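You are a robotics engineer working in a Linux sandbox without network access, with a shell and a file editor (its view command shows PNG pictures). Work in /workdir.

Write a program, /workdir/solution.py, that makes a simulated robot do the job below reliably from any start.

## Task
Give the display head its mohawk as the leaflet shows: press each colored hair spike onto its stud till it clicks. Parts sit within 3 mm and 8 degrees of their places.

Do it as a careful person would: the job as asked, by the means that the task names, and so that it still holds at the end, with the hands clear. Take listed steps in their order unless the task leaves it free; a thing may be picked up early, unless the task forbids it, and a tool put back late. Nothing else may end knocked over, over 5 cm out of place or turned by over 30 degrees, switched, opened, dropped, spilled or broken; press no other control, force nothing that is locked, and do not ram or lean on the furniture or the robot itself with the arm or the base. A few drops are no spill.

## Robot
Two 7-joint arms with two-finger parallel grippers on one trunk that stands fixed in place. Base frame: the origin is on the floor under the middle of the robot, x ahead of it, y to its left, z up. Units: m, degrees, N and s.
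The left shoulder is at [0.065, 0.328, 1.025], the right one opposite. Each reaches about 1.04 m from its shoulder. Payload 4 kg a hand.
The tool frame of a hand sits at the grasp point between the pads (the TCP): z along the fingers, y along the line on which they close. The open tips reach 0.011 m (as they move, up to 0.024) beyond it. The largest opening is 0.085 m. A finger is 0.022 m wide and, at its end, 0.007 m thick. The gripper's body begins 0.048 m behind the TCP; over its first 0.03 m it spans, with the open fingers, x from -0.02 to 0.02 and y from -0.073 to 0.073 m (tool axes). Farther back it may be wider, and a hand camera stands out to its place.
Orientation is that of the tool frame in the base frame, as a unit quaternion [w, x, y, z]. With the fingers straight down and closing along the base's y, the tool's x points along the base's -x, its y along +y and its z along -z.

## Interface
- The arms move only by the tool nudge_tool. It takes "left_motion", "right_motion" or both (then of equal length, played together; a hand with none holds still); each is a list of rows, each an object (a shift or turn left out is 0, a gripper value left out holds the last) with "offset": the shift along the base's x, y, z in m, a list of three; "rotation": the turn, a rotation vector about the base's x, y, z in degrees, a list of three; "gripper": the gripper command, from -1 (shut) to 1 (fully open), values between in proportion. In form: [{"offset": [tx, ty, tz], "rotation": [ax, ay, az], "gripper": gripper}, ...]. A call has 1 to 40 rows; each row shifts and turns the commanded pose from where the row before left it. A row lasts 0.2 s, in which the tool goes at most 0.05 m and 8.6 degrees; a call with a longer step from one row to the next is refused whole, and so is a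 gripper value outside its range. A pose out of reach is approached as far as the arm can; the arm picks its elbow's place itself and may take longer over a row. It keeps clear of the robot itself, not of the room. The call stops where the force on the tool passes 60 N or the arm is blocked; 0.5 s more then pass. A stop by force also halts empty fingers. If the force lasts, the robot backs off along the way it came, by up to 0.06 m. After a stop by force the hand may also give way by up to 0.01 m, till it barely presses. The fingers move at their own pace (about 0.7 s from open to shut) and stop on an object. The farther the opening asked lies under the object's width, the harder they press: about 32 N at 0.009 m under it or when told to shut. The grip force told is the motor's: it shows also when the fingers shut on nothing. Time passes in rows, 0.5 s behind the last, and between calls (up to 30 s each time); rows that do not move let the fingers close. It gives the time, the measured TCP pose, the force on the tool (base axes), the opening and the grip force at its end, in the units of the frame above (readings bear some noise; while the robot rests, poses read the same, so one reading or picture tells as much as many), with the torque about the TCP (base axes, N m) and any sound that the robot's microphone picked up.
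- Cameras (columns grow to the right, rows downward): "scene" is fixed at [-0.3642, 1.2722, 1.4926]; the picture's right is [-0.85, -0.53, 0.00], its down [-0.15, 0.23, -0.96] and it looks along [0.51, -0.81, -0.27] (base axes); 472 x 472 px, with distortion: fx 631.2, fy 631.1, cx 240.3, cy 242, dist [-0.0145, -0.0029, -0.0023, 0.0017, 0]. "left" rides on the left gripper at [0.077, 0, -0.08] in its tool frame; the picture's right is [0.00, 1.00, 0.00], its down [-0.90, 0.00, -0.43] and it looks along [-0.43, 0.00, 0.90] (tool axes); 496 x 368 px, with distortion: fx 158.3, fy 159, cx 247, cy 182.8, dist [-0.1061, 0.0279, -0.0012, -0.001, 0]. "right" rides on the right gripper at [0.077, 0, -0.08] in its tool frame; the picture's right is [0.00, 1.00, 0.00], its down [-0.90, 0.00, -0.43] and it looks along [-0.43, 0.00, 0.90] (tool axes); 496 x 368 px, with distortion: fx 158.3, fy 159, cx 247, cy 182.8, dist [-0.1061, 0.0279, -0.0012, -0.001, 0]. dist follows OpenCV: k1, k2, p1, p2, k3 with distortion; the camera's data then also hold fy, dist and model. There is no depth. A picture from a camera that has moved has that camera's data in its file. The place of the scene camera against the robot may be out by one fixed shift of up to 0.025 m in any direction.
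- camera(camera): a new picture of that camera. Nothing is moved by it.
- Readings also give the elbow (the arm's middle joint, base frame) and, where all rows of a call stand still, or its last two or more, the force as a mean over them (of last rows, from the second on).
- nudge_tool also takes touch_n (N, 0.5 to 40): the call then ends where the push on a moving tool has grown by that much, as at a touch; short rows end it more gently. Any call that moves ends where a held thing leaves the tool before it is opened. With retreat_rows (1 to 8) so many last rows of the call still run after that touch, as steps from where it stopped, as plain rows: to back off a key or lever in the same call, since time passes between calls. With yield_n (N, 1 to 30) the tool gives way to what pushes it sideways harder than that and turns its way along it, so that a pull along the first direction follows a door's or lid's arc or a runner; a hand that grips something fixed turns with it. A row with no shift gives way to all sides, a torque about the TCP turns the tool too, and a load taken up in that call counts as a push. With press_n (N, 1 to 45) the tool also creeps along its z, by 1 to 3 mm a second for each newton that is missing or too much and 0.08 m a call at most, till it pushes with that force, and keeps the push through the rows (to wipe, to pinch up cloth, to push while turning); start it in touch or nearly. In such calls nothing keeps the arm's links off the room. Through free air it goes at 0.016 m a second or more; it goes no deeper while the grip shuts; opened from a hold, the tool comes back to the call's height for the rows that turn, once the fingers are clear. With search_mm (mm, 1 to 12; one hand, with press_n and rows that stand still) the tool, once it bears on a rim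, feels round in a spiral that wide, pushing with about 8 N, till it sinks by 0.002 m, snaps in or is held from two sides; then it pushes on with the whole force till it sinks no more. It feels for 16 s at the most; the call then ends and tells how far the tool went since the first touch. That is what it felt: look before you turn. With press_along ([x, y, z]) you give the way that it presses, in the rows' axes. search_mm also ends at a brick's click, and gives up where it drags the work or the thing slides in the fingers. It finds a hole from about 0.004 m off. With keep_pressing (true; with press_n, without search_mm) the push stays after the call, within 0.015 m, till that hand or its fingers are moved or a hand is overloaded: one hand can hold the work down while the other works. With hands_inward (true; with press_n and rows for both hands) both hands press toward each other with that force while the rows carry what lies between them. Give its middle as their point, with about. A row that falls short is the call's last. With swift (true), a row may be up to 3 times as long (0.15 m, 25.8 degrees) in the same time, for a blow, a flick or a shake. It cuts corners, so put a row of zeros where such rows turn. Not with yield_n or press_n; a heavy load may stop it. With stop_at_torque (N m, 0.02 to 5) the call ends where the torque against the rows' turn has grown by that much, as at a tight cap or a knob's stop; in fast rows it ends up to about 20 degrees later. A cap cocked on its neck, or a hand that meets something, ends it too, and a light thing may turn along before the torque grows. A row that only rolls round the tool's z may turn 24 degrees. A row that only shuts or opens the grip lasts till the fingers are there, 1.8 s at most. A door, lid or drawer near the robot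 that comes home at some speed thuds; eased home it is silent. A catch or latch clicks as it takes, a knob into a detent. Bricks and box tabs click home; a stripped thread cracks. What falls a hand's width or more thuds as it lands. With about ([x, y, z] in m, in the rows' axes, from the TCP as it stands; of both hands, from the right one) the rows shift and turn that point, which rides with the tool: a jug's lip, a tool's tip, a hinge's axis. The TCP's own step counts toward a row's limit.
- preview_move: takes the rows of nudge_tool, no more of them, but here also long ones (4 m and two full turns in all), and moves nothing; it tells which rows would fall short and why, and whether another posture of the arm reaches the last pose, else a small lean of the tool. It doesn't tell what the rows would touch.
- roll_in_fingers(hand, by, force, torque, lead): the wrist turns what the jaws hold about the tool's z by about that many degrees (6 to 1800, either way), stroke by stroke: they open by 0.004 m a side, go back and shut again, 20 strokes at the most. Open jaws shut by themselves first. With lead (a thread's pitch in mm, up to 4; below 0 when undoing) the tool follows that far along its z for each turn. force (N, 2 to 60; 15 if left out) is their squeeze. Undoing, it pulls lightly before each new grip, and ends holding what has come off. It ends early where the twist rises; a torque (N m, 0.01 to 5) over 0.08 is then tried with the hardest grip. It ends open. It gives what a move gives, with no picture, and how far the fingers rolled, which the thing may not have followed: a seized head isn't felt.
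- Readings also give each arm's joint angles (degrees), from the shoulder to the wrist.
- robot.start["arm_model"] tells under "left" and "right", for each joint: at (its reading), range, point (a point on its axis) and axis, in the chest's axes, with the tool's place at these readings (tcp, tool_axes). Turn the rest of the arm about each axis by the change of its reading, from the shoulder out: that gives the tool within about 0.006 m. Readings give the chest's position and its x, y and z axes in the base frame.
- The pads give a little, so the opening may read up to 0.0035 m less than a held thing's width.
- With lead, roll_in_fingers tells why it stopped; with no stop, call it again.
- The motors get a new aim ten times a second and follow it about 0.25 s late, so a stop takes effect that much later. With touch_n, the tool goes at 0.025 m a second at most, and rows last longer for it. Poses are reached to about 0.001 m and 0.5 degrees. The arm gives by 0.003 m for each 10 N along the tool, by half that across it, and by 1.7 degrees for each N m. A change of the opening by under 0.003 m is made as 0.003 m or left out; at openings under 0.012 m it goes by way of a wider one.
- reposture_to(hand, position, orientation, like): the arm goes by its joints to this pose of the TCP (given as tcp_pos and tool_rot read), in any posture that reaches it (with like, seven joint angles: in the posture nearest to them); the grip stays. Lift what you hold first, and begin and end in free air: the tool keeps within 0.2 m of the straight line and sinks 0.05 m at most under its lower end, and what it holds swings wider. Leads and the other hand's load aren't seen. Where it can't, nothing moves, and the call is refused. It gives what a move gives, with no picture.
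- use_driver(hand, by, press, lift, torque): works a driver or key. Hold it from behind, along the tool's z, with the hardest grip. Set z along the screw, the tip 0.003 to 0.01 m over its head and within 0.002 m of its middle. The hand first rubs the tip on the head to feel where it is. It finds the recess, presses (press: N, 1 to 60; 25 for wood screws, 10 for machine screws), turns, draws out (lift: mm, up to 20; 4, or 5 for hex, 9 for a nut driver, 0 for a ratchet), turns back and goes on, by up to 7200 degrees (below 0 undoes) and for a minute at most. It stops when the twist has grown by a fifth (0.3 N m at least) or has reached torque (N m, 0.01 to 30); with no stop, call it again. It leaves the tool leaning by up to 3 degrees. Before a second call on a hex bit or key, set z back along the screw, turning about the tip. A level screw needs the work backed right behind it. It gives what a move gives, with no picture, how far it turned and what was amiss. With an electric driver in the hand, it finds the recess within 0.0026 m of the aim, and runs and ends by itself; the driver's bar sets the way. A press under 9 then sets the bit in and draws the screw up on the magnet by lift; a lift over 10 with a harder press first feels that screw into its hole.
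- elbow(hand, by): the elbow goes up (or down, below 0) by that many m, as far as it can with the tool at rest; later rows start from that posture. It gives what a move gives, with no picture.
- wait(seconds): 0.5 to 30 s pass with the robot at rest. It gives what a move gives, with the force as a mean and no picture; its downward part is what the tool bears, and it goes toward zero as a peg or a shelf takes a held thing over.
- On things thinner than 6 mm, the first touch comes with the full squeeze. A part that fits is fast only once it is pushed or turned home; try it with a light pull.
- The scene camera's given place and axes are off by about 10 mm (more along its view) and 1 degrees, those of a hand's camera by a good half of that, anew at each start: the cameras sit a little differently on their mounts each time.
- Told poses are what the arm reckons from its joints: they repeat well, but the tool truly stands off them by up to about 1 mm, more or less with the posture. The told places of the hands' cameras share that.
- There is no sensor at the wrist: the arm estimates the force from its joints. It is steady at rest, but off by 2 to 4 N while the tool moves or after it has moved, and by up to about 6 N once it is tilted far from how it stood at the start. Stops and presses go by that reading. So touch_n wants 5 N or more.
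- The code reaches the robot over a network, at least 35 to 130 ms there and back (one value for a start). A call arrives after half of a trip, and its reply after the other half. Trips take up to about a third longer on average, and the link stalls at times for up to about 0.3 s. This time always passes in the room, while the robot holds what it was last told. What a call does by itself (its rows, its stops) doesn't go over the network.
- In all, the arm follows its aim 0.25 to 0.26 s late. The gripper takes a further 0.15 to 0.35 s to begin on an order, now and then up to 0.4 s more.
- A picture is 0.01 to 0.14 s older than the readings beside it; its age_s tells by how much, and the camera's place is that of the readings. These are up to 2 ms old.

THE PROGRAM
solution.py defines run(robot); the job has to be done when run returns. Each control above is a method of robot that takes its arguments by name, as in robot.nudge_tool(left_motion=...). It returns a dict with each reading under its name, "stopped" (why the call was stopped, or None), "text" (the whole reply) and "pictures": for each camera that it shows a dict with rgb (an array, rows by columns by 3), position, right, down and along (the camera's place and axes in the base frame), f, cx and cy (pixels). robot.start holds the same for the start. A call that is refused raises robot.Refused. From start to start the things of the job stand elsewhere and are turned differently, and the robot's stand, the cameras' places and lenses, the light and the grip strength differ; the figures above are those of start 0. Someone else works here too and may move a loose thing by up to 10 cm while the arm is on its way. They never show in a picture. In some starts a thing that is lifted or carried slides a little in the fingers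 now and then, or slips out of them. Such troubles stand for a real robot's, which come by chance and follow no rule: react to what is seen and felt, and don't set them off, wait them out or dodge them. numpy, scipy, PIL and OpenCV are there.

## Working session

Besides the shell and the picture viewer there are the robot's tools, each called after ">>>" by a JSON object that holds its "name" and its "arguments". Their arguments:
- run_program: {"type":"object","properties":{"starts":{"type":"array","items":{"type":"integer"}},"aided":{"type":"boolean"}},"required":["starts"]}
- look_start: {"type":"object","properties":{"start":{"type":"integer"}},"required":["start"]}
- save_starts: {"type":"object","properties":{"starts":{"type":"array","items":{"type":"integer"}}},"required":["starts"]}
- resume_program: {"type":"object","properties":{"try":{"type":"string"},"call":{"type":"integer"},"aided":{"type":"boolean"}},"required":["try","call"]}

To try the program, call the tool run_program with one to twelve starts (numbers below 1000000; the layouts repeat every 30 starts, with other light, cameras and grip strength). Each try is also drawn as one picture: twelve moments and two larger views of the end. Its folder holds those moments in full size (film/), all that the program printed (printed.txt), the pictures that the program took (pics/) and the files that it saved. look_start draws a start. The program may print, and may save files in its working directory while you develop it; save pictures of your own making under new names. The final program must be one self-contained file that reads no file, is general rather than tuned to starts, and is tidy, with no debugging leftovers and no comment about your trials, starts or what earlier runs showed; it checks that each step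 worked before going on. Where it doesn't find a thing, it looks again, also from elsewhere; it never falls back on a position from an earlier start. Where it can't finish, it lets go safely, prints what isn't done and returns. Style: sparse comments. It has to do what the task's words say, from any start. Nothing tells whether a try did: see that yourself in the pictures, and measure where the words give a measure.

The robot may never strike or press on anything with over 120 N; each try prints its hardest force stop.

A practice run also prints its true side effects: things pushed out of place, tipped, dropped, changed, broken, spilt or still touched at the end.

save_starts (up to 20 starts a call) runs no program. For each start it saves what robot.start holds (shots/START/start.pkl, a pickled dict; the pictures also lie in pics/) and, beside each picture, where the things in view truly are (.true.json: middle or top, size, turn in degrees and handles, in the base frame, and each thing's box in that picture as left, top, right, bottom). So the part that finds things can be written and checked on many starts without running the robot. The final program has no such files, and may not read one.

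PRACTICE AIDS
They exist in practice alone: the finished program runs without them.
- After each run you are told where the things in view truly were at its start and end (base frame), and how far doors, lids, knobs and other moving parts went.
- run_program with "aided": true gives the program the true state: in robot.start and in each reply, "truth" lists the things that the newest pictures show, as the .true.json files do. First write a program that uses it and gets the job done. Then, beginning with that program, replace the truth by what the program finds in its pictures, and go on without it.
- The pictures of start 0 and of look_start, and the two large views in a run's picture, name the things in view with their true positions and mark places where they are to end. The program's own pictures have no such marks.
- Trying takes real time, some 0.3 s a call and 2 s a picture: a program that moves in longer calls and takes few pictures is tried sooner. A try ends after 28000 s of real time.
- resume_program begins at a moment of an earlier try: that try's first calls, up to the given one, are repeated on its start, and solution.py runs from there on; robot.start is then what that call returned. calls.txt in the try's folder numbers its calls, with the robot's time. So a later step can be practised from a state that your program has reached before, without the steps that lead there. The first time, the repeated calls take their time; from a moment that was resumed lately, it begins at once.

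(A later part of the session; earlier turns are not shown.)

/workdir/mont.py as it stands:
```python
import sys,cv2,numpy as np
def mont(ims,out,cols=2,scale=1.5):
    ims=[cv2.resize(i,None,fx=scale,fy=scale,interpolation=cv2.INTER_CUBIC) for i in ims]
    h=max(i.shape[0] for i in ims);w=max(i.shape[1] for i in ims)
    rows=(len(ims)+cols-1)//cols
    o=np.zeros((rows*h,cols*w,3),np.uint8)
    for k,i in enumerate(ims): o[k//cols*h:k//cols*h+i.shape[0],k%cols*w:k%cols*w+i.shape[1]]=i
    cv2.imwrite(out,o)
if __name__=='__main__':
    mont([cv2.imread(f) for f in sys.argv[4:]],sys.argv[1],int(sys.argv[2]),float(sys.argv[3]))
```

```bash
cd /workdir; cat parts/5_eye.py parts/6_find.py
```

```text
class Shot:
    """A hand camera's picture. Its told place is corrected by the mount, which all shots of a hand share."""

    def __init__(self, picture, hand, mount, blinds):
        self.hand, self.mount, self.blinds = hand, mount, blinds
        self.rgb = np.ascontiguousarray(picture["rgb"])
        self.told_eye = np.array(picture["position"], float)
        self.told_rot = Rot.from_matrix(np.array([picture[k] for k in ("right", "down", "along")]).T).as_matrix()
        self.lens = np.array([[picture["f"], 0, picture["cx"]], [0, picture["fy"], picture["cy"]], [0, 0, 1]])
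        self.dist = np.array(picture["dist"], float)

    @property
    def eye(self):
        return self.told_eye + self.told_rot @ self.mount[:3]

    @property
    def rot(self):
        return self.told_rot @ cv2.Rodrigues(self.mount[3:])[0]

    def project(self, X):
        X = (X - self.eye) @ self.rot
        x, y = np.moveaxis(np.clip(X[..., :2] / np.maximum(X[..., 2:], 1e-3), -3, 3), -1, 0)
        k1, k2, p1, p2, k3 = self.dist
        r = x * x + y * y
        gain = 1 + r * (k1 + r * (k2 + r * k3))
        bent = [x * gain + 2 * p1 * x * y + p2 * (r + 2 * x * x), y * gain + p1 * (r + 2 * y * y) + 2 * p2 * x * y]
        return np.stack(bent, -1) * np.diag(self.lens)[:2] + self.lens[:2, 2]

    def bearings(self, pixels):
        flat = cv2.undistortPointsIter(np.reshape(pixels, (-1, 1, 2)).astype(float), self.lens, self.dist,
                                       None, None, (3, 40, 1e-9))
        return unit(np.c_[flat[:, 0], np.ones(len(flat))])

    def pixel_size(self, X):
        return norm(X - self.eye) / self.lens[0, 0]

    def sees(self, X, balls=np.zeros((0, 4))):
        """Which points lie in the picture, behind neither the fingers nor these balls."""
        pixels = self.project(X)
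        seen = ((pixels > 3) & (pixels < np.array(self.rgb.shape[1::-1]) - 4)).all(-1)
        balls = np.r_[self.blinds, balls]
        sight, centres = X[seen] - self.eye, balls[:, :3] - self.eye
        along = unit(sight) @ centres.T
        covered = (along > np.sqrt(np.maximum(norm(centres) ** 2 - balls[:, 3] ** 2, 0))) & (along < norm(sight)[:, None])
        seen[seen] = ~covered.any(1)
        return seen

    def paints(self):
        return likeness(self.rgb)

    def features(self):
        sift = cv2.SIFT_create(nfeatures=900, contrastThreshold=0.02, enable_precise_upscale=True)
        points, looks = sift.detectAndCompute(cv2.cvtColor(self.rgb, cv2.COLOR_RGB2GRAY), None)
        if len(points) < 2:
            return np.zeros((0, 3)), np.zeros((0, 128))
        bearings = self.bearings([point.pt for point in points])
        keep = self.sees(self.eye + bearings @ self.rot.T) & [point.size < 12 for point in points]
        return bearings[keep], np.sqrt(looks / looks.sum(1, keepdims=True))[keep]


def sample(image, pixels):
    flat = np.reshape(pixels, (-1, 2)).T[::-1]
    layers = [ndimage.map_coordinates(layer, flat, float, 1, "nearest") for layer in np.atleast_3d(image).transpose(2, 0, 1)]
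    return np.stack(layers, -1).reshape(pixels.shape[:-1] + image.shape[2:])


def likeness(rgb):
    """For each spike's colour, how like it the pixels are, from 0 to 1."""
    hue, saturation, value = np.moveaxis(cv2.cvtColor(np.float32(rgb) / 255, cv2.COLOR_RGB2HSV), -1, 0)
    lit = np.clip(value / 0.06 - 1, 0, 1)
    return {colour: lit * np.clip(4 * saturation / SATURATION[colour] - 1.8, 0, 1)
            * np.clip(2.4 - np.abs((hue - HUE[colour] + 180) % 360 - 180) / 7, 0, 1) for colour in COLOURS}


def common_features(a, b):
    (bearings_a, looks_a), (bearings_b, looks_b) = a.features, b.features
    if min(len(looks_a), len(looks_b)) < 2 or norm(a.told_eye - b.told_eye) < 0.02:
        return np.zeros((0, 6))
    unlike = np.maximum(1 - looks_a @ looks_b.T, 0)
    best, (first, second) = unlike.argmin(1), np.partition(unlike, 1, 1)[:, :2].T
    good = (first < 0.6 * second) & (unlike.argmin(0)[best] == np.arange(len(best)))
    return np.c_[bearings_a[good], bearings_b[best[good]]]


class Ties:
    """Features that one hand's pictures have in common."""

    def __init__(self, shots):
        self.shots = shots
        ties = np.concatenate([np.c_[found, np.tile(pair, (len(found), 1))]
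                               for pair in itertools.combinations(range(len(shots)), 2)
                               for found in [common_features(*(shots[i] for i in pair))]])
        self.bearings, self.pairs = ties[:, :6].reshape(-1, 2, 3), ties[:, 6:].astype(int)

    def rays(self):
        eyes, rots = np.array([s.eye for s in self.shots]), np.array([s.rot for s in self.shots])
        rays = (rots[self.pairs] @ self.bearings[..., None])[..., 0]
        return eyes[self.pairs[:, 0]], eyes[self.pairs[:, 1]] - eyes[self.pairs[:, 0]], rays[:, 0], rays[:, 1]

    def misses(self):
        """By how many pixels the two rays of each tie miss each other."""
        _, base, a, b = self.rays()
        across_a, across_b = np.cross(base, a), np.cross(base, b)
        return self.shots[0].lens[0, 0] * (across_a * b).sum(1) / np.hypot(norm(across_a), norm(across_b))

    def points(self):
        eye, base, a, b = self.rays()
        cos = (a * b).sum(1)
        depth = (base * (a - cos[:, None] * b)).sum(1) / np.maximum(1 - cos * cos, 1e-9)
        return (eye + depth[:, None] * a)[(np.abs(self.misses()) < 0.6) & (cos < 0.985) & (depth > 0.1)]

    def calibrate(self):
        """Set the mount so that the rays meet; tells for how many they do."""
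        mount = self.shots[0].mount
        _, pair, counts = np.unique(self.pairs, axis=0, return_inverse=True, return_counts=True)
        weights = 1 / np.sqrt(1 + counts[pair.ravel()] / 5)

        def errors(guess, scale):
            mount[:] = guess
            misses = self.misses() / scale
            return np.r_[weights * np.sign(misses) * np.sqrt(np.log1p(misses ** 2)), guess / 0.012]

        for scale in (1.5, 0.3):
            mount[:] = optimize.least_squares(errors, mount.copy(), x_scale=0.005, args=[scale]).x
        return (np.abs(self.misses()) < 0.5).sum()


NOTHING = np.zeros((0, 4))
KEY_MIDDLES = np.array([(KEY_BASE + (KEY_TIP - KEY_BASE) / 3, KEY_PITCH * (3 - i), PLINTH[2]) for i in range(7)])


def table_grid(cell):
    x, y = np.meshgrid(np.arange(0.35, 1.05, cell), np.arange(-0.65, 0.65, cell), indexing="ij")
    return np.stack([x, y, np.full(x.shape, TABLE)], -1)


def key_marks(x, y):
    """The key's seven triangles and its two words."""
    half = 0.45 * KEY_PITCH * (KEY_TIP - x) / (KEY_TIP - KEY_BASE)
    triangles = [(x > KEY_BASE) & (np.abs(y - middle) < half) for middle in KEY_MIDDLES[:, 1]]
    return np.array(triangles + [(np.abs(x + 0.061) < 0.004) & (np.abs(y - at) < 0.016) for at in (0.078, -0.078)], float)


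def guess_head(shot):
    """Where the key's colours follow each other best, at the height of the plinth."""
    cell = 0.0025
    grid = table_grid(cell)
    X = grid + PLINTH[2] * UP
    pixels = shot.project(X).astype(np.float32)
    maps = [cv2.blur(cv2.remap(shot.paints[colour], pixels, None, cv2.INTER_LINEAR), (3, 3)) for colour in COLOURS]
    guesses = []
    for yaw in np.radians(np.arange(-90, 91, 3)):
        steps = np.round(KEY_MIDDLES @ turn(UP, yaw).T / cell).astype(int)
        score = sum(np.roll(layer, -step[:2], (0, 1)) for layer, step in zip(maps, steps))
        guesses.append((score.max(), *grid.reshape(-1, 3)[score.argmax()], yaw))
    return Head(max(guesses)[1:])


def fit_key(shot, head, balls=NOTHING):
    """The head as this picture shows its key, starting from a guess, or None."""
    x, y = np.meshgrid(np.arange(-0.0744, -0.044, 0.00025), np.arange(-0.09475, 0.095, 0.00025), indexing="ij")
    marks = key_marks(x, y)
    local = np.stack([x, y, np.full(x.shape, PLINTH[2])], -1)[2::5, 2::5]
    pivot, grain = KEY_MIDDLES[3], shot.pixel_size(head.place(KEY_MIDDLES[3]))
    for blur in (max(0.002, grain), 0.7 * grain):
        seen = shot.sees(head.place(local), np.r_[balls, head.balls()])
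        layers = ndimage.gaussian_filter(marks, (0, blur / 0.00025, blur / 0.00025), mode="constant")[:, 2::5, 2::5]
        shown = layers[:, seen].sum(1) > 0.6 * layers.sum((1, 2))
        if shown[:7].sum() < 5:
            return None
        basis = np.c_[layers[:, seen].T, np.ones(seen.sum()), local[seen, 1]]
        solver = np.linalg.pinv(basis, 1e-4)

        def moved(step):
            yaw = head.pose[3] + step[2] / 0.05
            return Head([*head.place(pivot) + [*step[:2], 0] - turn(UP, yaw) @ pivot, yaw])

        def errors(step):
            rgb = sample(shot.rgb, shot.project(moved(step).place(local[seen])))
            return (rgb - basis @ (solver @ rgb)).ravel() / rgb.std(0).mean()

        fit = optimize.least_squares(errors, np.zeros(3), x_scale=0.001, max_nfev=12, xtol=1e-3)
        head = moved(fit.x)
    paints = likeness(sample(shot.rgb, shot.project(head.place(KEY_MIDDLES)))[None])
    right = sum(shown[i] and paints[colour][0, i] > 0.05 for i, colour in enumerate(COLOURS))
    head.info = right, shown[:7].sum(), np.mean(fit.fun ** 2)  # DEV
    return head if right >= 4 and np.mean(fit.fun ** 2) < 0.25 else None


def spike_surface(colour, foot, axis):
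    heights = np.linspace(COLLAR, LENGTH[colour], 12)[:, None]
    ring = turn(axis, np.radians(np.arange(0, 360, 15))) @ unit(np.cross(axis, np.eye(3)[np.abs(axis).argmin()]))
    return (foot + (heights * axis)[:, None] + spike_radius(colour, heights)[:, None] * ring).reshape(-1, 3)


def outline(shot, surface, balls):
    """The visible points on a convex body's outline, and their outward directions in the picture."""
    corners = surface[cv2.convexHull(shot.project(surface).astype(np.float32), returnPoints=False).ravel()]
    corners = np.r_[corners, corners[:1]]
    way = np.r_[0, np.cumsum(norm(np.diff(shot.project(corners), axis=0)))]
    stops = np.linspace(0, way[-1], int(np.clip(way[-1] / 1.5, 12, 240)), endpoint=False)
    X = np.stack([np.interp(stops, way, values) for values in corners.T], 1)
    pixels = shot.project(X)
    normals = unit(np.roll(pixels, -1, 0) - np.roll(pixels, 1, 0))[:, ::-1] * [1, -1]
    seen = shot.sees(X, balls)
    return X[seen], normals[seen]


def edges(shot, X, normals, reach, steepness):
    """Where along each normal the picture changes most steeply, in pixels, and whether that is a clear edge."""
    steps = np.arange(-reach - 2, reach + 2.1, 0.5)
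    slopes = steepness(shot, shot.project(X)[:, None] + steps[:, None] * normals[:, None])
    best = 4 + slopes[:, 4:-4].argmax(1)
    before, peak, after = (slopes[np.arange(len(X)), best + i] for i in (-1, 0, 1))
    clear = (peak > 1) & (peak >= np.maximum(before, after))
    return steps[best] + 0.25 * (after - before) / np.maximum(2 * peak - before - after, 1e-6), clear


def fit_outline(shots, surface, pivot, slack, steepness, balls, reaches, usable=None):
    """The shift and turn, within about slack, that lay a body's outline on edges; and the share of it that fits."""
    motion, share, count = np.zeros(7), 0, 0

    def move(X, motion):
        return pivot + motion[:3] + (X - pivot) @ cv2.Rodrigues(motion[3:6])[0].T

    for reach in reaches:
        found, count = [], 0
        for shot in shots:
            X, normals = outline(shot, move(surface, motion), balls)
            if usable:
                X, normals = X[usable(X)], normals[usable(X)]
            offsets, clear = edges(shot, X, normals, reach, steepness)
            aims = (shot.project(X) * normals).sum(1) + offsets
            X = pivot + (X - pivot - motion[:3]) @ cv2.Rodrigues(motion[3:6])[0]
            found.append((shot, X[clear], normals[clear], aims[clear]))
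            count += len(X)

        def errors(guess):
            misses = [(shot.project(move(X, guess)) * normals).sum(1) + guess[6] - aims for shot, X, normals, aims in found]
            return np.concatenate(misses + [guess / scale])

        scale = np.r_[slack, 0.3]
        fit = optimize.least_squares(errors, motion, loss="soft_l1", f_scale=0.4, x_scale=scale, max_nfev=15)
        motion, share = fit.x, (np.abs(fit.fun[:-7]) < 1).sum() / max(count, 1)
    return motion[:3], cv2.Rodrigues(motion[3:6])[0], share, count


def fit_spike(shots, colour, foot, axis, slack, balls, reaches=(5, 3, 2)):
    paint = cv2.cvtColor(np.float32([[[HUE[colour], 1, 1]]]), cv2.COLOR_HSV2RGB)[0, 0]

    def steepness(shot, pixels):
        chroma = sample(shot.rgb, pixels) @ unit(paint - paint.mean())
        inside = np.roll(sample(shot.paints[colour], pixels), 3, 1)
        return -ndimage.gaussian_filter1d(chroma, 1, order=1, mode="nearest") / 1.5 * (inside > 0.2)

    middle = foot + 0.035 * axis
    shift, rot, share, count = fit_outline(shots, spike_surface(colour, foot, axis), middle, slack, steepness, balls, reaches)
    return middle + shift - 0.035 * rot @ axis, rot @ axis, share, count


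def fit_cap(shot, head, balls):
    """The head, shifted so that its dark cap fits the picture, and how many points of its outline agree."""
    def steepness(shot, pixels):
        grey = sample(shot.rgb, pixels).mean(-1)
        return ndimage.gaussian_filter1d(grey, 1, order=1, mode="nearest") / 2.5

    angles = np.radians(np.arange(0, 360, 3))
    around, up = np.meshgrid(angles, np.radians(np.arange(-87, 88, 3)))
    surface = SKULL * np.stack([np.cos(up) * np.cos(around), np.cos(up) * np.sin(around), np.sin(up)], -1).reshape(-1, 3)

    def on_cap(X):
        x, y, z = (head.local(X) - SKULL_Z * UP).T
        return (z > 0.3 * y - 0.008) & ((np.abs(x) > 0.03) | (z < 0.022))

    middle = head.place(SKULL_Z * UP)
    shift, _, share, count = fit_outline([shot], head.place(surface + SKULL_Z * UP), middle, SLACK, steepness, balls, (6, 3, 2), on_cap)
    return Head(head.pose + [*shift, 0]), share, count


def agreement(shot, colour, feet, axes, balls):
    """How well a picture shows the spike in each of these poses, up to 1, and what share of it is in view."""
    heights = COLLAR + (LENGTH[colour] - COLLAR) * np.array([0.1, 0.3, 0.5, 0.7])
    X = feet[:, None] + heights[:, None] * axes[:, None]
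    side = unit(np.cross(axes[:, None], X - shot.eye))
    radius = spike_radius(colour, heights)
    inner, outer = (sum(sample(shot.paints[colour], shot.project(X + sign * way[..., None] * side)) for sign in (1, -1)) / 2
                    for way in (0.45 * radius, radius + 0.003 + 1.5 * shot.pixel_size(X)))
    seen = shot.sees(X, balls)
    return ((inner - outer) * seen).sum(1) / np.maximum(seen.sum(1), 1), seen.mean(1)


def resting_poses(shot, colour, head):
    """Upright and lying poses that would explain the patches of this colour."""
    _, _, stats, middles = cv2.connectedComponentsWithStats(np.uint8(shot.paints[colour] > 0.5))
    rays = shot.bearings(middles) @ shot.rot.T
    headings = np.radians(np.arange(0, 360, 15))
    lying = unit(np.c_[np.cos(headings), np.sin(headings), np.full(len(headings), -0.07)])
    middle = COLLAR + 0.36 * (LENGTH[colour] - COLLAR)
    poses = [np.zeros((0, 2, 3))]
    for ray, area in zip(rays[1:], stats[1:, cv2.CC_STAT_AREA]):
        for axes, height, floor in ((UP[None], middle, 0), (lying, 0.0104, 0), (lying, 0.0104, PLINTH[2])):
            X = shot.eye + ray * (shot.eye[2] - TABLE - floor - height) / max(-ray[2], 1e-3)
            on_plinth = (np.abs(head.local(X)[:2]) < PLINTH[:2]).all()
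            if 2e-4 < area * shot.pixel_size(X) ** 2 < 1e-2 and norm(X - head.origin) < 0.6 and on_plinth == (floor > 0):
                poses.append(np.stack([X - middle * axes, axes], 1))
    return np.concatenate(poses)


def resting_slack(axis):
    return [0.005, 0.005, 1e-4, 1e-4, 1e-4, 1e-4] if axis[2] > 0.9 else [0.005, 0.005, 0.0007, 0.03, 0.03, 0.15]


def find_spike(shots, colour, head, balls):
    """Foot and axis of a loose spike as several of the latest pictures agree on it, or None."""
    poses = np.concatenate([resting_poses(shot, colour, head) for shot in shots])
    for tries in range(2):
        belief, evidence = np.zeros(len(poses)), []
        for shot in shots:
            score, seen = agreement(shot, colour, poses[:, 0], poses[:, 1], balls)
            belief += 0.4 * seen * (score - belief)
            evidence.append(score * seen)
        best = belief.argsort()[::-1][:6]
        if tries or not len(best):
            break
        fitted = []
        for i in best:
            showing = [shot for shot, scores in zip(shots, evidence) if scores[i] > 0.25][-5:]
            foot, axis, share, _ = fit_spike(showing, colour, *poses[i], resting_slack(poses[i, 1]), balls)
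            fitted += [(foot, axis)] * bool(share > 0.5)
        poses = np.reshape(fitted, (-1, 2, 3))
    global INFO; INFO = len(poses), belief[best]  # DEV
    return tuple(poses[best[0]]) if len(best) and belief[best[0]] > 0.5 else None
```

```bash
cd /workdir; cat dev/*.py; cat vis.py; cat build.sh 2>/dev/null
```

```text
import pickle, time
np.set_printoptions(precision=1, suppress=True, linewidth=220)
import builtins
DEBUG = []
def print(*a):
    if not DEBUG: DEBUG.append(open('debug.txt', 'w'))
    builtins.print(*a, file=DEBUG[0], flush=True)
class Logged:
    def __init__(self, robot):
        self.r, self.start, self.Refused = robot, robot.start, robot.Refused
        self.log, self.state, self.tag, self.truth = [], robot.start, 'start', {}
        self.note(robot.start)
        for c in ('left', 'right', 'scene'):
            if c in robot.start.get('pictures', {}): self.keep(c, robot.start)
    def note(self, r):
        for t in r.get('truth') or []: self.truth[t['name']] = t
    def keep(self, c, r):
        self.log.append(dict(tag=self.tag, hand=c, picture=r['pictures'][c], truth=r.get('truth'),
                             state={k: v for k, v in self.state.items() if k not in ('pictures', 'truth')}))
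    def __getattr__(self, name):
        def call(**kw):
            r = getattr(self.r, name)(**kw)
            if name == 'camera': self.note(r); self.keep(kw['camera'], r)
            else:
                self.state = r
                odd = [l for l in r['text'].split('\n') if l.startswith(('heard', 'stopped', 'the '))]
                if odd: print('      ', r['time'], name, odd)
            return r
        return call
    def save(self):
        pickle.dump(self.log, open('log.pkl', 'wb'))
def truth_clutter(T):
    X = Clutter.cells(); H = np.zeros(X.shape[:2])
    for n, t in T.items():
        if 'spike' in n or n == 'display head': continue
        a = np.radians(t['yaw']); L = (X - t['centre']) @ turn(UP, a); sx, sy, sz = t['size']
        grow = 0.06 if 'dryer' in n or 'filter' in n else 0.005
        inside = (abs(L[..., 0]) < sx / 2 + grow) & (abs(L[..., 1]) < sy / 2 + grow)
        top = t['foot_top_z'][1] - TABLE
        if 'leaflet' in n: top = top * np.clip((L[..., 1] + sy / 2 + 0.005) / (0.8 * sy), 0, 1)
        H = np.maximum(H, inside * top)
    return Clutter(H)
def truth_spike(t, colour):
    return np.r_[t['centre'][:2], t['foot_top_z'][0]], UP
def truth_head(t):
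    return Head([*t['centre'][:2], 0.74, np.radians(t['yaw'] + 90)])

VIEWS = ((0, 50, 0.33, 0), (50, 45, 0.32, 0), (25, 65, 0.36, 90), (10, 42, 0.30, 180), (-35, 50, 0.33, -60), (70, 60, 0.34, -70))
class Job:
    def __init__(self, robot):
        self.robot = robot
        self.world = World(); self.planner = Planner(robot.start, self.world); self.bot = Bot(robot, self.planner)
    def look(self, hand, tag):
        self.robot.tag = tag
        r = self.robot.camera(camera=hand)
        self.seen = {t['name']: t for t in r['truth']}
        T = self.robot.truth; world = self.world
        if 'display head' in T:
            h = truth_head(T['display head'])
            if world.head and np.abs(h.pose - world.head.pose).max() > 1e-4: print('   HEAD MOVED', (h.pose - world.head.pose) * 1000, tag)
            world.head = h
        for c in COLOURS:
            t = self.seen.get(c + ' hair spike')
            if t and c not in world.placed and c not in [l[0] for l in self.bot.load.values()]:
                new = truth_spike(t, c)
                if c in world.loose and norm(new[0] - world.loose[c][0]) > 0.0015 or t['tilt']: print('   SPIKE MOVED', c, t, tag)
                world.loose[c] = new
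    def view(self, hand, target, view, tag):
        q = self.planner.viewpoint(hand, target, *view, self.bot.q(hand))
        if q is None: return print('no view', view)
        self.bot.travel(hand, q); self.look(hand, tag)
    def survey(self):
        for hand in SIDE: self.bot.park(hand)
        for hand in SIDE:
            for view in ((15, 55, 0.52, 0), (-10, 60, 0.55, -50)):
                self.view(hand, np.array([0.66, 0.05 * SIDE[hand], 0.78]), view, 'first')
            self.world.clutter = truth_clutter(self.robot.truth)
            for view in VIEWS:
                self.view(hand, self.world.head.place([-0.03, 0, 0.06]), view, 'survey')
            self.bot.park(hand)
        self.world.clutter = truth_clutter(self.robot.truth)
        for n, t in self.robot.truth.items():
            if 'leaflet' in n: print('TRUTH', n, self.world.head.local(np.array(t['centre'])) * 1000, t['size'], t['yaw'] + 90 - np.degrees(self.world.head.pose[3]))
    def fetch(self, colour, way):
        bot, world, hand = self.bot, self.world, way.hand
        planned = world.loose[colour][0]
        bot.grip(hand, PICK_OPENING)
        bot.travel(hand, way.q)
        for height, tag in ((0.045, 'hover'), (0, 'mid')):
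            self.look(hand, f'{tag} {colour}')
            if norm(world.loose[colour][0] - planned) > 0.006: 
                bot.glide(hand, *[a[0] for a in self.planner.arms[hand].forward(way.q[None])[:2]])
                raise Setback('moved')
            p, R = grip_pose(way.grasp, *world.loose[colour], way.back)
            bot.glide(hand, p + height * UP, R, rest=1)
        bot.settle(hand, p, R)
        self.look(hand, f'around {colour}')
        bot.grip(hand, 0)
        p1, R1 = bot.pose(hand)
        print('   shut', bot.width(hand) * 1000, bot.state[hand + '_gripper_force'], (p1 - p) @ R * 1000, bot.force(hand))
        del world.loose[colour]
        bot.load[hand] = colour, way.grasp
        self.look(hand, f'shut {colour}')
        bot.glide(hand, p + HOVER * UP, R)
        self.look(hand, f'lifted {colour}'); self.inhand(hand, colour, way)
        if not bot.holding(hand): raise Setback('lost at lift')
    def inhand(self, hand, colour, way):
        t = self.seen.get(colour + ' hair spike'); p, R = self.bot.pose(hand); foot, axis = held_pose(way.grasp)
        if t: print('   in hand', ((t['centre'] - p) @ R - foot - axis * LENGTH[colour] / 2) * 1000, 'tilt', t['tilt'], np.degrees(np.arccos((R @ axis)[2].clip(-1, 1))).round(1), self.bot.width(hand))
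    def mount(self, colour, way):
        bot, world, hand = self.bot, self.world, way.hand
        bot.travel(hand, way.q)
        self.look(hand, f'standoff {colour}'); self.inhand(hand, colour, way)
        foot, axis = world.head.seat(colour)
        p, R = grip_pose(way.grasp, foot, axis, way.back)
        B = np.array([world.head.rot[:, 0], np.cross(axis, world.head.rot[:, 0]), axis])
        def say(tag): print('     ', tag, 'pos', B @ (bot.pose(hand)[0] - p) * 1000, 'F', B @ bot.force(hand), 'rot', B @ Rot.from_matrix(bot.pose(hand)[1] @ R.T).as_rotvec(degrees=True), round(bot.width(hand) * 1000, 1))
        bot.glide(hand, p + GAP * axis, R, rest=1); bot.settle(hand, p + GAP * axis, R); say('above')
        aim = bot.pose(hand)[0] - (GAP + 0.004) * axis
        bot.shift(hand, -(GAP + 0.004) * axis, step=0.003, rest=2); say('down')
        if (bot.pose(hand)[0] - p) @ axis > 0.0045:
            bot.rows(hand, [{}] * 3, press_n=12, press_along=(-axis).tolist(), search_mm=6); say('search')
            aim = bot.pose(hand)[0]
        for _ in range(10):
            if 'snap' in bot.state['text'] or bot.force(hand) @ axis > 42: break
            bot.shift(hand, -0.004 * axis, step=0.004, rest=1); aim = aim - 0.004 * axis; say('press')
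        print('   RESULT', colour, 'snap' in bot.state['text'], round(bot.force(hand) @ axis))
        bot.shift(hand, bot.pose(hand)[0] - aim, step=0.008, rest=2); say('unloaded')
        bot.grip(hand, RELEASE_OPENING); say('open')
        del bot.load[hand]; world.placed.add(colour)
        bot.shift(hand, -RETREAT * R[:, 2], step=0.012)
        self.look(hand, f'out {colour}')
        t = self.seen.get(colour + ' hair spike')
        if t: print('   seated', B @ (t['centre'] - foot - axis * LENGTH[colour] / 2) * 1000, t['tilt'])
    def work(self):
        bot, world = self.bot, self.world
        self.survey(); setbacks = 0
        for step in STEPS:
            while todo := [c for c in step if c not in world.placed]:
                try:
                    colour, pick, seat = self.planner.next_move(todo, {h: bot.q(h) for h in SIDE})
                    if pick is None: return print('NO WAY', colour)
                    hand = pick.hand
                    print(bot.state['time'], colour, hand, pick.grasp * [1, 1000, 1000], pick.back @ world.head.rot, seat.back @ world.head.rot, np.degrees(seat.q))
                    bot.park(OTHER[hand])
                    self.view(hand, world.head.place([-0.03, 0, 0.06]), VIEWS[0], 'inspect')
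                    self.fetch(colour, pick)
                    self.mount(colour, seat)
                except Setback as why:
                    print('SETBACK', why); setbacks += 1
                    if bot.load or setbacks > 3:
                        for h in list(bot.load): self.look(h, 'lost'); self.look(OTHER[h], 'lost')
                        return
        self.view(hand, world.head.place([-0.03, 0, 0.12]), VIEWS[0], 'final')
        bot.park(hand)
        print('END', [round(norm(self.robot.truth[c + ' hair spike']['centre'] - world.head.seat(c)[0] - world.head.seat(c)[1] * LENGTH[c] / 2) * 1000, 1) for c in COLOURS])
        print('.' * 2500)
def run(robot):
    robot = Logged(robot)
    try: Job(robot).work()
    finally: robot.save()

VIEWS = ((0, 50, 0.33, 0), (50, 45, 0.32, 0), (25, 65, 0.36, 90), (10, 42, 0.30, 180), (-35, 50, 0.33, -60), (70, 60, 0.34, -70))
def run(robot):
    robot = Logged(robot)
    try:
        world = World(); planner = Planner(robot.start, world); bot = Bot(robot, planner)
        for hand in SIDE: bot.park(hand)
        for hand in SIDE:
            for view in ((15, 55, 0.52, 0), (-10, 60, 0.55, -50)):
                q = planner.viewpoint(hand, np.array([0.66, 0.05 * SIDE[hand], 0.78]), *view, bot.q(hand))
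                bot.travel(hand, q); robot.tag = 'first'; robot.camera(camera=hand)
                print(hand, view, np.degrees(q), bot.pose(hand)[0] * 1000, robot.state['time'])
            T = robot.truth
            world.head = truth_head(T['display head']); world.clutter = truth_clutter(T)
            world.loose = {c: truth_spike(T[c + ' hair spike'], c) for c in COLOURS if c + ' hair spike' in T}
            for view in VIEWS:
                q = planner.viewpoint(hand, world.head.place([-0.03, 0, 0.06]), *view, bot.q(hand))
                if q is None: print('no view', view); continue
                bot.travel(hand, q); robot.tag = 'survey'; robot.camera(camera=hand)
                print(hand, view, np.degrees(q), bot.pose(hand)[0] * 1000, robot.state['time'])
            bot.park(hand)
        for n, t in robot.truth.items():
            if 'spike' not in n: print('TRUTH', n, world.head.local(np.array(t['centre'])) * 1000, t['size'], t['yaw'] + 90 - np.degrees(world.head.pose[3]))
    finally:
        robot.save()

def run(robot):
    world = World(); planner = Planner(robot.start, world); bot = Bot(robot, planner)
    T = {t['name']: t for t in robot.start['truth']}
    world.head = truth_head(T['display head']); world.clutter = truth_clutter(T)
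    for h in SIDE: bot.park(h)
    def hop(qd, like=True):
        q = np.radians(qd); p, R = [a[0] for a in planner.arms['left'].forward(q[None])[:2]]
        try:
            t0 = bot.state['time']
            bot.state = robot.reposture_to(hand='left', position=p.tolist(), orientation=np.roll(Rot.from_matrix(R).as_quat(), 1).tolist(), **({'like': list(map(float, qd))} if like else {}))
            builtins.print('ok', np.array(qd), np.degrees(bot.q('left')), round(bot.state['time'] - t0, 1))
        except robot.Refused as e: builtins.print('refused', np.array(qd), e)
    A, B = np.array([12, 7, -5, 121, 56, 3, -71.]), np.array([47, 22, 0, 103, 73, 46, -107.])
    bot.travel('left', np.radians(A)); hop(B); hop(A)
    bot.grip('left', 0); hop(B); hop(A); hop((A + B) / 2); hop(B); hop(A); hop(B, False)
import glob,pickle,time,sys,os
exec(''.join(open(f).read() for f in sorted(glob.glob('parts/[0-6]_*.py'))))
from mont import mont
np.set_printoptions(precision=2,suppress=True,linewidth=200)
RUNS=['013_start0','013_start12','014_start2','014_start5','014_start9','014_start19','014_start26','014_start28']
def blinds(p,R,opening):
    b=hand_balls(min(opening,0.085)); b=b[b[:,2]>-0.09]
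    return np.c_[p+b[:,:3]@R.T,b[:,3]]
def shots(run,calib=True):
    L=[e for e in pickle.load(open(f'runs/{run}/log.pkl','rb')) if e['hand']!='scene']
    M={h:np.zeros(6) for h in SIDE};S=[];T={}
    for e in L:
        h=e['hand'];st=e['state'];p=np.array(st[h+'_tcp_pos']);R=Rot.from_quat(np.roll(st[h+'_tool_rot'],-1)).as_matrix()
        s=Shot(e['picture'],h,M[h],blinds(p,R,st[h+'_grip_width']));s.tag=e['tag'];s.tool=p,R;s.state=st
        s.fresh={t['name']:t for t in e['truth'] or []};T={**T,**s.fresh};s.truth=T;S.append(s)
        t=T.get('display head');s.head=t and Head([*t['centre'][:2],0.74,np.radians(t['yaw']+90)])
    f=f'tmp/m_{run}.pkl'
    if calib and os.path.exists(f):
        for h,m in pickle.load(open(f,'rb')).items(): M[h][:]=m
    return S,M
def big(s,k=3,gamma=0.7):
    return cv2.resize((255*(s.rgb[:,:,::-1]/255.)**gamma).astype(np.uint8),None,fx=k,fy=k,interpolation=cv2.INTER_CUBIC)
def dots(im,uv,k=3,col=(0,0,255),r=1):
    for a in np.reshape(uv,(-1,2)):
        if abs(a).max()<2000: cv2.circle(im,tuple(np.round((a+.5)*k-.5).astype(int)),r,col,-1)
def crop(im,c,n):
    x,y=np.clip(np.round(c).astype(int),n,np.array(im.shape[1::-1])-n);return im[y-n:y+n,x-n:x+n]
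```

```bash
cd /workdir; for f in t8.py t9.py t10.py t11.py t12.py t13.py t14.py simplan.py harness.py lg.py mont.py; do echo "## $f"; cat $f; done; ls runs runs/014_start2; cat runs/014_start2/debug.txt | cut -c1-200 | tail -30
```

```text
## t8.py
from vis import *
def sphere(n=6000):
    k=np.arange(n)+.5;z=1-2*k/n;a=k*np.pi*(3-5**.5);r=np.sqrt(1-z*z);return np.c_[r*np.cos(a),r*np.sin(a),z]
U=sphere()
def steep(shot,px):
    g=np.log(sample(shot.rgb,px).mean(-1)+10)
    return ndimage.gaussian_filter1d(sample(shot.rgb,px).mean(-1),1,order=1,mode='nearest')/3
obs=[]
for run in RUNS:
  S,M=shots(run);last={}
  for s in S:
    if s.tag in('survey','inspect','final'):
        h=fit_key(s,s.head)
        if h: last[s.hand]=h.pose-s.head.pose
    if s.tag.split()[0] not in('survey','inspect','standoff','out') or s.hand not in last: continue
    H=Head(s.head.pose+last[s.hand])
    B=np.concatenate([NOTHING]+[spike_balls(c,*H.seat(c)) for c in COLOURS if c+' hair spike' in s.truth and s.truth[c+' hair spike']['centre'][2]>0.9])
    X,n=outline(s,H.place(U*SKULL+SKULL_Z*UP),B)
    off,clear=edges(s,X,n,5,steep)
    L=H.local(X)-SKULL_Z*UP;ins=sample(s.rgb,s.project(X)+n*(off[:,None]-2.5)).mean(1);out=sample(s.rgb,s.project(X)+n*(off[:,None]+2.5)).mean(1)
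    d=unit(X-s.eye);N=unit(L/SKULL**2)@H.rot.T
    gain=((s.project(X+0.001*N)-s.project(X))*n).sum(1)
    k=clear&(out>1.6*ins)
    obs.append(np.c_[L*1000,off/gain,ins,gain][k])
O=np.concatenate(obs);np.save('tmp/O.npy',O);print(len(O))
im=np.full((900,1800,3),255,np.uint8)
for j,(a,b) in enumerate(((1,2),(1,0))):
  for o in O[::2]:
    c=cv2.applyColorMap(np.uint8([[np.clip(128+o[3]*32,0,255)]]),cv2.COLORMAP_JET)[0,0].tolist()
    if j==0 or o[2]>0: cv2.circle(im,(int(450+900*j+4.5*o[a]),int(450-4.5*o[b])),2,c,-1)
for v in range(-4,5): cv2.putText(im,str(v),(880+0,30+25*(v+4)),0,.7,cv2.applyColorMap(np.uint8([[min(255,128+v*32)]]),cv2.COLORMAP_JET)[0,0].tolist(),2)
cv2.imwrite('tmp/a.png',im)
## t9.py
from vis import *
import vis,re
vis.SLACK=[.003,.003,.0003,1e-4,1e-4,1e-4]
rows=[];ims=[]
for run in RUNS[2:]:
  S,M=shots(run);last={};txt=open(f'runs/{run}/printed.txt').read()
  for i,s in enumerate(S):
    if s.tag in('survey','inspect','final'):
        h=fit_key(s,s.head)
        if h: last[s.hand]=h.pose-s.head.pose
    if not s.tag.startswith('standoff'): continue
    c=s.tag.split()[1]
    m=re.search(r'\n[\d.]+ %s \w+ \[(.*?)\].*?down pos \[(.*?)\].*?RESULT \w+ (\w+).*?unloaded pos \[(.*?)\] F \[(.*?)\].*?open pos \[(.*?)\]'%c,txt,re.S)
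    if not m: continue
    g,down,unl,F,op=[np.array(m[k].split(),float) for k in(1,2,4,5,6)];g=g*[1,.001,.001]
    H=Head(s.head.pose+last[s.hand]);p,R=s.tool;f0,a0=held_pose(g)
    B=np.concatenate([spike_balls(c,p+R@f0,R@a0)]+[spike_balls(o,*H.seat(o)) for o in COLOURS if o!=c and o+' hair spike' in s.truth and s.truth[o+' hair spike']['centre'][2]>0.9])
    H2,sh,n=fit_cap(s,H,B)
    ft,ax,sh2,n2=fit_spike([s],c,p+R@f0,R@a0,[.003,.003,.003,.02,.02,.02],NOTHING)
    foot,axis=s.head.seat(c);Bm=np.array([s.head.rot[:,0],np.cross(axis,s.head.rot[:,0]),axis])*1000
    key=Bm@(H.seat(c)[0]-foot);cap=Bm@(H2.seat(c)[0]-foot);ih=Bm@(ft-p-R@f0)
    print(run[4:],s.hand[0],'%6s'%c,'key',key[:2],'cap',cap[:2],'%.2f %3d'%(sh,n),'inhand',ih,np.degrees(Bm@ax/1000)[:2].round(1),'%.2f %d'%(sh2,n2),'|',unl,m[3])
    if m[3]=='True': rows.append([*key[:2],*cap[:2],*ih[:2],*unl[:2],*op[:2]])
    im=big(s,3,.6);X,nn=outline(s,spike_surface(c,ft,ax),NOTHING);dots(im,s.project(X),3,(255,255,255));ims.append(crop(im,s.project(p)*3,150))
A=np.array(rows);key,cap,ih,unl,op=A.reshape(len(A),5,2).transpose(1,0,2)
for gt in (unl,op): print([np.sqrt(((gt-x)**2).mean()).round(2) for x in(0*key,key,cap,key-ih,cap-ih,(key+cap)/2-ih)])
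mont(ims[:24],'tmp/a.png',6,1)
## t10.py
from vis import *
import re
ENDS=KEY_MIDDLES[[0,6]]
def calib(V,T,keyw,freez,pairw):
    mount=V[0].mount;mount[:]=0;T.calibrate()
    if keyw is None: return 0
    K=[(s,h) for s in V if s.head for h in [fit_key(s,s.head)] if h]
    rays=np.array([unit((h.place(ENDS)-s.eye)@s.rot) for s,h in K]);P=np.array([h.place(ENDS) for s,h in K])
    same=norm(P[:,None]-P).max(-1)<0.01;A=np.eye(len(K))-same/same.sum(1)[:,None]
    good=abs(T.misses())<1.5;_,inv,cnt=np.unique(T.pairs@[100,1],return_inverse=True,return_counts=True);w=1/np.sqrt(1+cnt[inv]/pairw)
    def err(x):
        mount[:]=x[:6];z=TABLE+PLINTH[2]+x[6]
        eye=np.array([s.eye for s,h in K])[:,None];d=rays@np.array([s.rot.T for s,h in K])
        X=(eye+d*(z-eye[...,2:])/d[...,2:])[...,:2]
        m=T.misses()/0.3;m=np.sign(m)*np.sqrt(np.log1p(m*m))*w
        return np.r_[m[good],keyw*(A@X.reshape(len(K),-1)).ravel()/0.0005,keyw*(norm(X[:,0]-X[:,1])-0.096)/0.0005,x[:6]/0.008,x[6]/freez]
    x=optimize.least_squares(err,np.r_[mount,0],x_scale=0.003).x;mount[:]=x[:6];return x[6]
data=[]
for run in RUNS:
    S,M=shots(run,False);data.append((run,S,M,{h:Ties([s for s in S if s.hand==h and s.tag in('start','first','survey')]) for h in SIDE}))
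for opt in ((None,0,0),(0,1e-5,10),(1,1e-5,10),(1,1e-5,1e5),(1,0.01,10),(2,1e-5,10),(1,1e-5,3)):
  Y=[];Kk=[];Z=[];Sp=[];W=[]
  for run,S,M,T in data:
    for h in SIDE: Z.append(calib(T[h].shots,T[h],*opt)*1000)
    for s in S:
      if s.tag.startswith('shut'):
        c=s.tag.split()[1];t=s.truth[c+' hair spike'];f=np.r_[t['centre'][:2],0.74];p,R=s.tool
        ft,ax,sh,n=fit_spike([s],c,f,UP,[.01,.01,1e-4,1e-4,1e-4,1e-4],NOTHING)
        if sh>.6: Y.append((ft+0.035*UP-p)@R[:,1]*1000);Sp.append((ft-f)[:2]*1000)
      if s.tag in('inspect','final'):
        h=fit_key(s,s.head)
        if h: Kk.append((h.pose-s.head.pose)[:2]*1000)
  rms=lambda a:np.sqrt(np.mean(np.square(a))).round(2)
  print(opt,'y',rms(Y),np.mean(Y).round(2),abs(np.array(Y)).max().round(1),'spike',rms(Sp),abs(np.array(Sp)).max().round(1),'key',rms(Kk),abs(np.array(Kk)).max().round(1),'z',rms(Z),flush=True)
## t11.py
from vis import *
import vis
for run in sys.argv[1:] or RUNS:
  S,M=shots(run);V=[s for s in S if s.tag in('start','first','survey')];T=V[-1].truth;H=V[-1].head
  for n in (len(V),6):
   t0=time.time();out=[];VV=V[:n];H=VV[-1].head
   for c in COLOURS:
    r=find_spike(VV,c,H,H.balls());t=T[c+' hair spike']
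    out.append('%s %.2f'%('None' if r is None else '%.1f/%.2f'%(norm(r[0]-np.r_[t['centre'][:2],.74])*1000,r[1][2]),vis.INFO[1][0] if len(vis.INFO[1]) else -1))
   print(run,n,' | '.join(out),round(time.time()-t0,1),flush=True)
## t12.py
from vis import *
ims=[]
for run in RUNS:
  S,M=shots(run);V=[s for s in S if s.tag in('start','first','survey')];T=V[-1].truth;H=V[-1].head
  P=np.concatenate([Ties([s for s in V if s.hand==h]).points() for h in SIDE]);L=H.local(P)
  im=np.full((480,900,3),255,np.uint8);px=lambda X:np.round(np.stack([600-X[...,1]*750,300-X[...,0]*750],-1)).astype(int)
  for n,t in T.items():
    B=np.array([[a,b,0] for a,b in((1,1),(1,-1),(-1,-1),(-1,1))])*t['size']/2@turn(UP,np.radians(t['yaw'])).T+t['centre']
    cv2.polylines(im,[px(H.local(B))],True,(0,0,0))
    if 'spike' not in n: cv2.putText(im,'%s %d'%(n[:9],1000*t['foot_top_z'][1]-740),tuple(px(H.local(np.array(t['centre'])))),0,.4,(0,0,0))
  for l in L[np.argsort(L[:,2])]:
    if 0.012<l[2]<0.45: cv2.circle(im,tuple(px(l)),2,cv2.applyColorMap(np.uint8([[min(255,l[2]*850)]]),cv2.COLORMAP_JET)[0,0].tolist(),-1)
  cv2.putText(im,run,(5,470),0,.6,(0,0,0));ims.append(im)
mont(ims,'tmp/a.png',2,1)
## t13.py
from vis import *
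import collections
bad=[];sc=[];keys=collections.Counter();held=[]
for run in RUNS:
  S,M=shots(run)
  for i,s in enumerate(S):
    if not s.head: continue
    tag=s.tag.split();poses={}
    for c in COLOURS:
        t=s.truth.get(c+' hair spike')
        if not t: continue
        if norm(t['centre']-s.head.seat(c)[0]-s.head.seat(c)[1]*LENGTH[c]/2)<0.006: poses[c]=s.head.seat(c)
        elif t['foot_top_z'][0]<0.742 and t['tilt']==0: poses[c]=np.r_[t['centre'][:2],.74],UP
    inhand=[]
    if tag[0] in('lifted','standoff'):
        poses.pop(tag[1],None)
        p,R=s.tool;inhand=[np.array([[*(p+0.012*R[:,2]),0.03]])]
    for c in poses:
        B=np.concatenate([s.head.balls()*[1,1,1,1]]+inhand+[spike_balls(o,*poses[o]) for o in poses if o!=c])
        a,v=agreement(s,c,poses[c][0][None],poses[c][1][None],B)
        if v[0]>=0.75:
            sc.append(a[0])
            if a[0]<0.35: bad.append((s,c,poses[c],a[0],run,i))
    B=np.concatenate([NOTHING]+inhand+[spike_balls(o,*poses[o]) for o in poses])
    for name,g in(('track',s.head),('guess',guess_head(s))):
        h=fit_key(s,g,B);e=h and norm(h.seat('purple')[0]-s.head.seat('purple')[0])*1000
        keys[name,tag[0],'none' if h is None else 'ok' if e<3.5 else 'off']+=1
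        if h and e>3.5: print(run,i,s.tag,name,round(e,1),h.info,round(s.pixel_size(h.origin)*1000,1))
print(len(sc),np.percentile(sc,[0.5,1,2,5,20,50]));print(sorted(keys.items()))
ims=[]
for s,c,p,a,run,i in bad[:24]:
    im=big(s,3);uv=s.project(p[0]+np.linspace(0,LENGTH[c],5)[:,None]*p[1]);dots(im,uv,3,(255,255,255),2);im=crop(im,uv[2]*3,150).copy();cv2.putText(im,f'{run[9:]} {s.tag} {c} {a:.2f}',(2,15),0,.5,(0,255,255));ims.append(im)
print(len(bad));mont(ims,'tmp/a.png',6,1)
## t14.py
from vis import *
S,M=shots('014_start28');s=[s for s in S if s.tag=='standoff purple'][0];p,R=s.tool;c=s.project(p+0.012*R[:,2])
ims=[crop(big(s,8,.6),c*8,300),crop(cv2.resize(np.uint8(255*s.paints['purple']),None,fx=8,fy=8,interpolation=0),c*8,300)[...,None].repeat(3,2)]
x,y=c.astype(int);print(s.rgb[y-24:y+24:3,x],s.rgb[y,x-22:x+22:3].T)
mont(ims,'tmp/a.png',2,1)
## simplan.py
import sys,pickle,json,glob,time
exec(''.join(open(f).read() for f in sorted(glob.glob('parts/[0-3]_*.py'))))
np.set_printoptions(precision=2,suppress=True,linewidth=200)
import builtins
def print(*a):
    if not str(a[0]).startswith('   order'): builtins.print(*a,flush=True)
    else: global last; last=a[2][0]
def scene(s):
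    T={}
    for k in (s,s+30,s+60):
        for f in glob.glob(f'shots/{k}/pics/*.true.json'):
            for t in json.load(open(f))['things']: T[t['name']]=t
    st=pickle.load(open(f'shots/{s}/start.pkl','rb'))
    w=World();h=T['display head'];w.head=Head([*h['centre'][:2],0.74,np.radians(h['yaw']+90)])
    for c in COLOURS:
        w.loose[c]=(np.r_[T[c+' hair spike']['centre'][:2],0.74],UP) if c+' hair spike' in T else (w.head.place([0.05,-0.2,0]),UP)
    w.workspace=np.r_[w.head.corners(),[p[0] for p in w.loose.values()]];w.fence([])
    return st,w,T
if __name__=='__main__':
  for s in map(int,sys.argv[1:]):
    st,w,T=scene(s);P=Planner(st,w);now=dict(P.parked);out=[];t0=time.time()
    for step in STEPS:
        while todo:=[c for c in step if c not in w.placed]:
            c,pick=P.next_pick(todo,now)
            if pick is None: out.append(f'{todo} NO WAY');w.placed.add(todo[0]);del w.loose[todo[0]];continue
            h=pick.hand;o=P.parked[OTHER[h]]
            r1=P.route(h,P.parked[h],pick.q,hand_balls(pick.opening),o,False)
            del w.loose[c]
            seat=P.seat_way(h,c,pick.grasp,pick.q)
            if seat is None or pick.grasp[2]>0.013:
                rest=P.rest_way(h,c,pick.grasp,pick.q);out.append(f'{c} RELAY {pick.grasp} {w.head.local(rest.place[0])}');w.loose[c]=rest.place
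                if len(out)>15: sys.exit(str(out))
                continue
            r2=P.route(h,pick.q,seat.q,np.r_[hand_balls(0.023),spike_balls(c,*held_pose(pick.grasp))],o,True)
            out.append('%s %s %d/%d%s%s %.1f %s,%s'%(c[:3],h[0],pick.grasp[0],pick.grasp[1]*1000,'T'*(pick.opening<.035),'X'*int(pick.q[5]*seat.q[5]<0.02),last,r1 is not None and len(r1),r2 is not None and len(r2)))
            w.placed.add(c)
    print(s,' | '.join(out),round(time.time()-t0))
## harness.py
import pickle
import numpy as np
from scipy.spatial.transform import Rotation as Rot
np.set_printoptions(precision=2,suppress=True,linewidth=200)
def quat(q): return Rot.from_quat([q[1],q[2],q[3],q[0]])
DOWN=Rot.from_matrix(np.diag([-1.,1,-1]))
def unit(v): v=np.array(v,float); return v/np.linalg.norm(v)
def grasp(axis,back,phi,flip):
    axis=unit(axis); back=unit(np.array(back)-axis*np.dot(back,axis)); f=np.radians(phi)
    z=-(np.cos(f)*axis+np.sin(f)*back); x=(np.sin(f)*axis-np.cos(f)*back)*(1 if flip else -1)
    return Rot.from_matrix(np.c_[x,np.cross(z,x),z])
def gcmd(w): return float(np.clip(w/0.085*2-1,-1,1))
class Bot:
    def __init__(s,robot):
        s.r=robot; s.st=robot.start; s.log=[]; s.rec=[]
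    def pose(s,h): return np.array(s.st[h+'_tcp_pos']),quat(s.st[h+'_tool_rot'])
    def extra(s):
        return [l for l in s.st['text'].split('\n') if not l.startswith(('left_','right_','chest','time','left joints','right joints'))]
    def rows(s,h,rows,**kw):
        s.st=s.r.nudge_tool(**{h+'_motion':rows},**kw); return s.st
    def move(s,h,p,R,grip=None,step=0.04,tag='',tail=0,**kw):
        p0,R0=s.pose(h)
        d=np.array(p)-p0; rv=np.degrees((R*R0.inv()).as_rotvec())
        n=int(max(1,np.ceil(np.linalg.norm(d)/step),np.ceil(np.linalg.norm(rv)/8)))
        rows=[dict(offset=(d/n).tolist(),rotation=(rv/n).tolist()) for i in range(n)]+[{} for _ in range(tail)]
        if grip is not None:
            for r in rows: r['gripper']=grip
        s.rows(h,rows,**kw); s.say(h,p,R,tag); return s.st
    def say(s,h,p,R,tag=''):
        p1,R1=s.pose(h)
        print(tag,h,'t',s.st['time'],'err',(p1-p)*1000,np.degrees((R1*R.inv()).as_rotvec()),'F',s.st[h+'_ft_force'],'w',s.st[h+'_grip_width'],s.st[h+'_gripper_force'],s.st['stopped'],s.st[h+'_joint angles'],s.extra())
    def snap(s,c):
        r=s.r.camera(camera=c); s.log.append((c,r)); s.rec.append({k:v for k,v in s.st.items() if k not in('pictures',)}); return r
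    def save(s): pickle.dump(s.log,open('log.pkl','wb')); pickle.dump(s.rec,open('rec.pkl','wb'))
## lg.py
import pickle,cv2,numpy as np,sys,glob
from mont import mont
def load(run):
    return pickle.load(open(glob.glob(f'runs/{run}*/log.pkl')[0],'rb'))
def show(L,out='tmp/a.png',cols=4,scale=0.9):
    ims=[]
    for i,e in L:
        im=np.ascontiguousarray(e['picture']['rgb'][:,:,::-1]);cv2.putText(im,f"{i} {e['hand']} {e['tag']}",(5,360),0,0.5,(0,255,255));ims.append(im)
    mont(ims,out,cols,scale)
if __name__=='__main__':
    L=[(i,e) for i,e in enumerate(load(sys.argv[1])) if e['hand']!='scene']
    if len(sys.argv)>2: L=[x for x in L if eval(sys.argv[2],{'i':x[0],'tag':x[1]['tag'],'hand':x[1]['hand']})]
    show(L[:20],cols=4 if len(L)>9 else 3,scale=0.9 if len(L)>9 else 1.2)
## mont.py
import sys,cv2,numpy as np
def mont(ims,out,cols=2,scale=1.5):
    ims=[cv2.resize(i,None,fx=scale,fy=scale,interpolation=cv2.INTER_CUBIC) for i in ims]
    h=max(i.shape[0] for i in ims);w=max(i.shape[1] for i in ims)
    rows=(len(ims)+cols-1)//cols
    o=np.zeros((rows*h,cols*w,3),np.uint8)
    for k,i in enumerate(ims): o[k//cols*h:k//cols*h+i.shape[0],k%cols*w:k%cols*w+i.shape[1]]=i
    cv2.imwrite(out,o)
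if __name__=='__main__':
    mont([cv2.imread(f) for f in sys.argv[4:]],sys.argv[1],int(sys.argv[2]),float(sys.argv[3]))
runs:
002_start1
004_start12
005_start12
006_start12
007_start12
008_start12
009_start12
010_start12
011_start12
012_start26
013_start0
013_start12
014_start19
014_start2
014_start26
014_start28
014_start5
014_start9
015_start9

runs/014_start2:
calls.txt
film
film.png
log.pkl
pics
printed.txt
solution.pycat: runs/014_start2/debug.txt: No such file or directory
```

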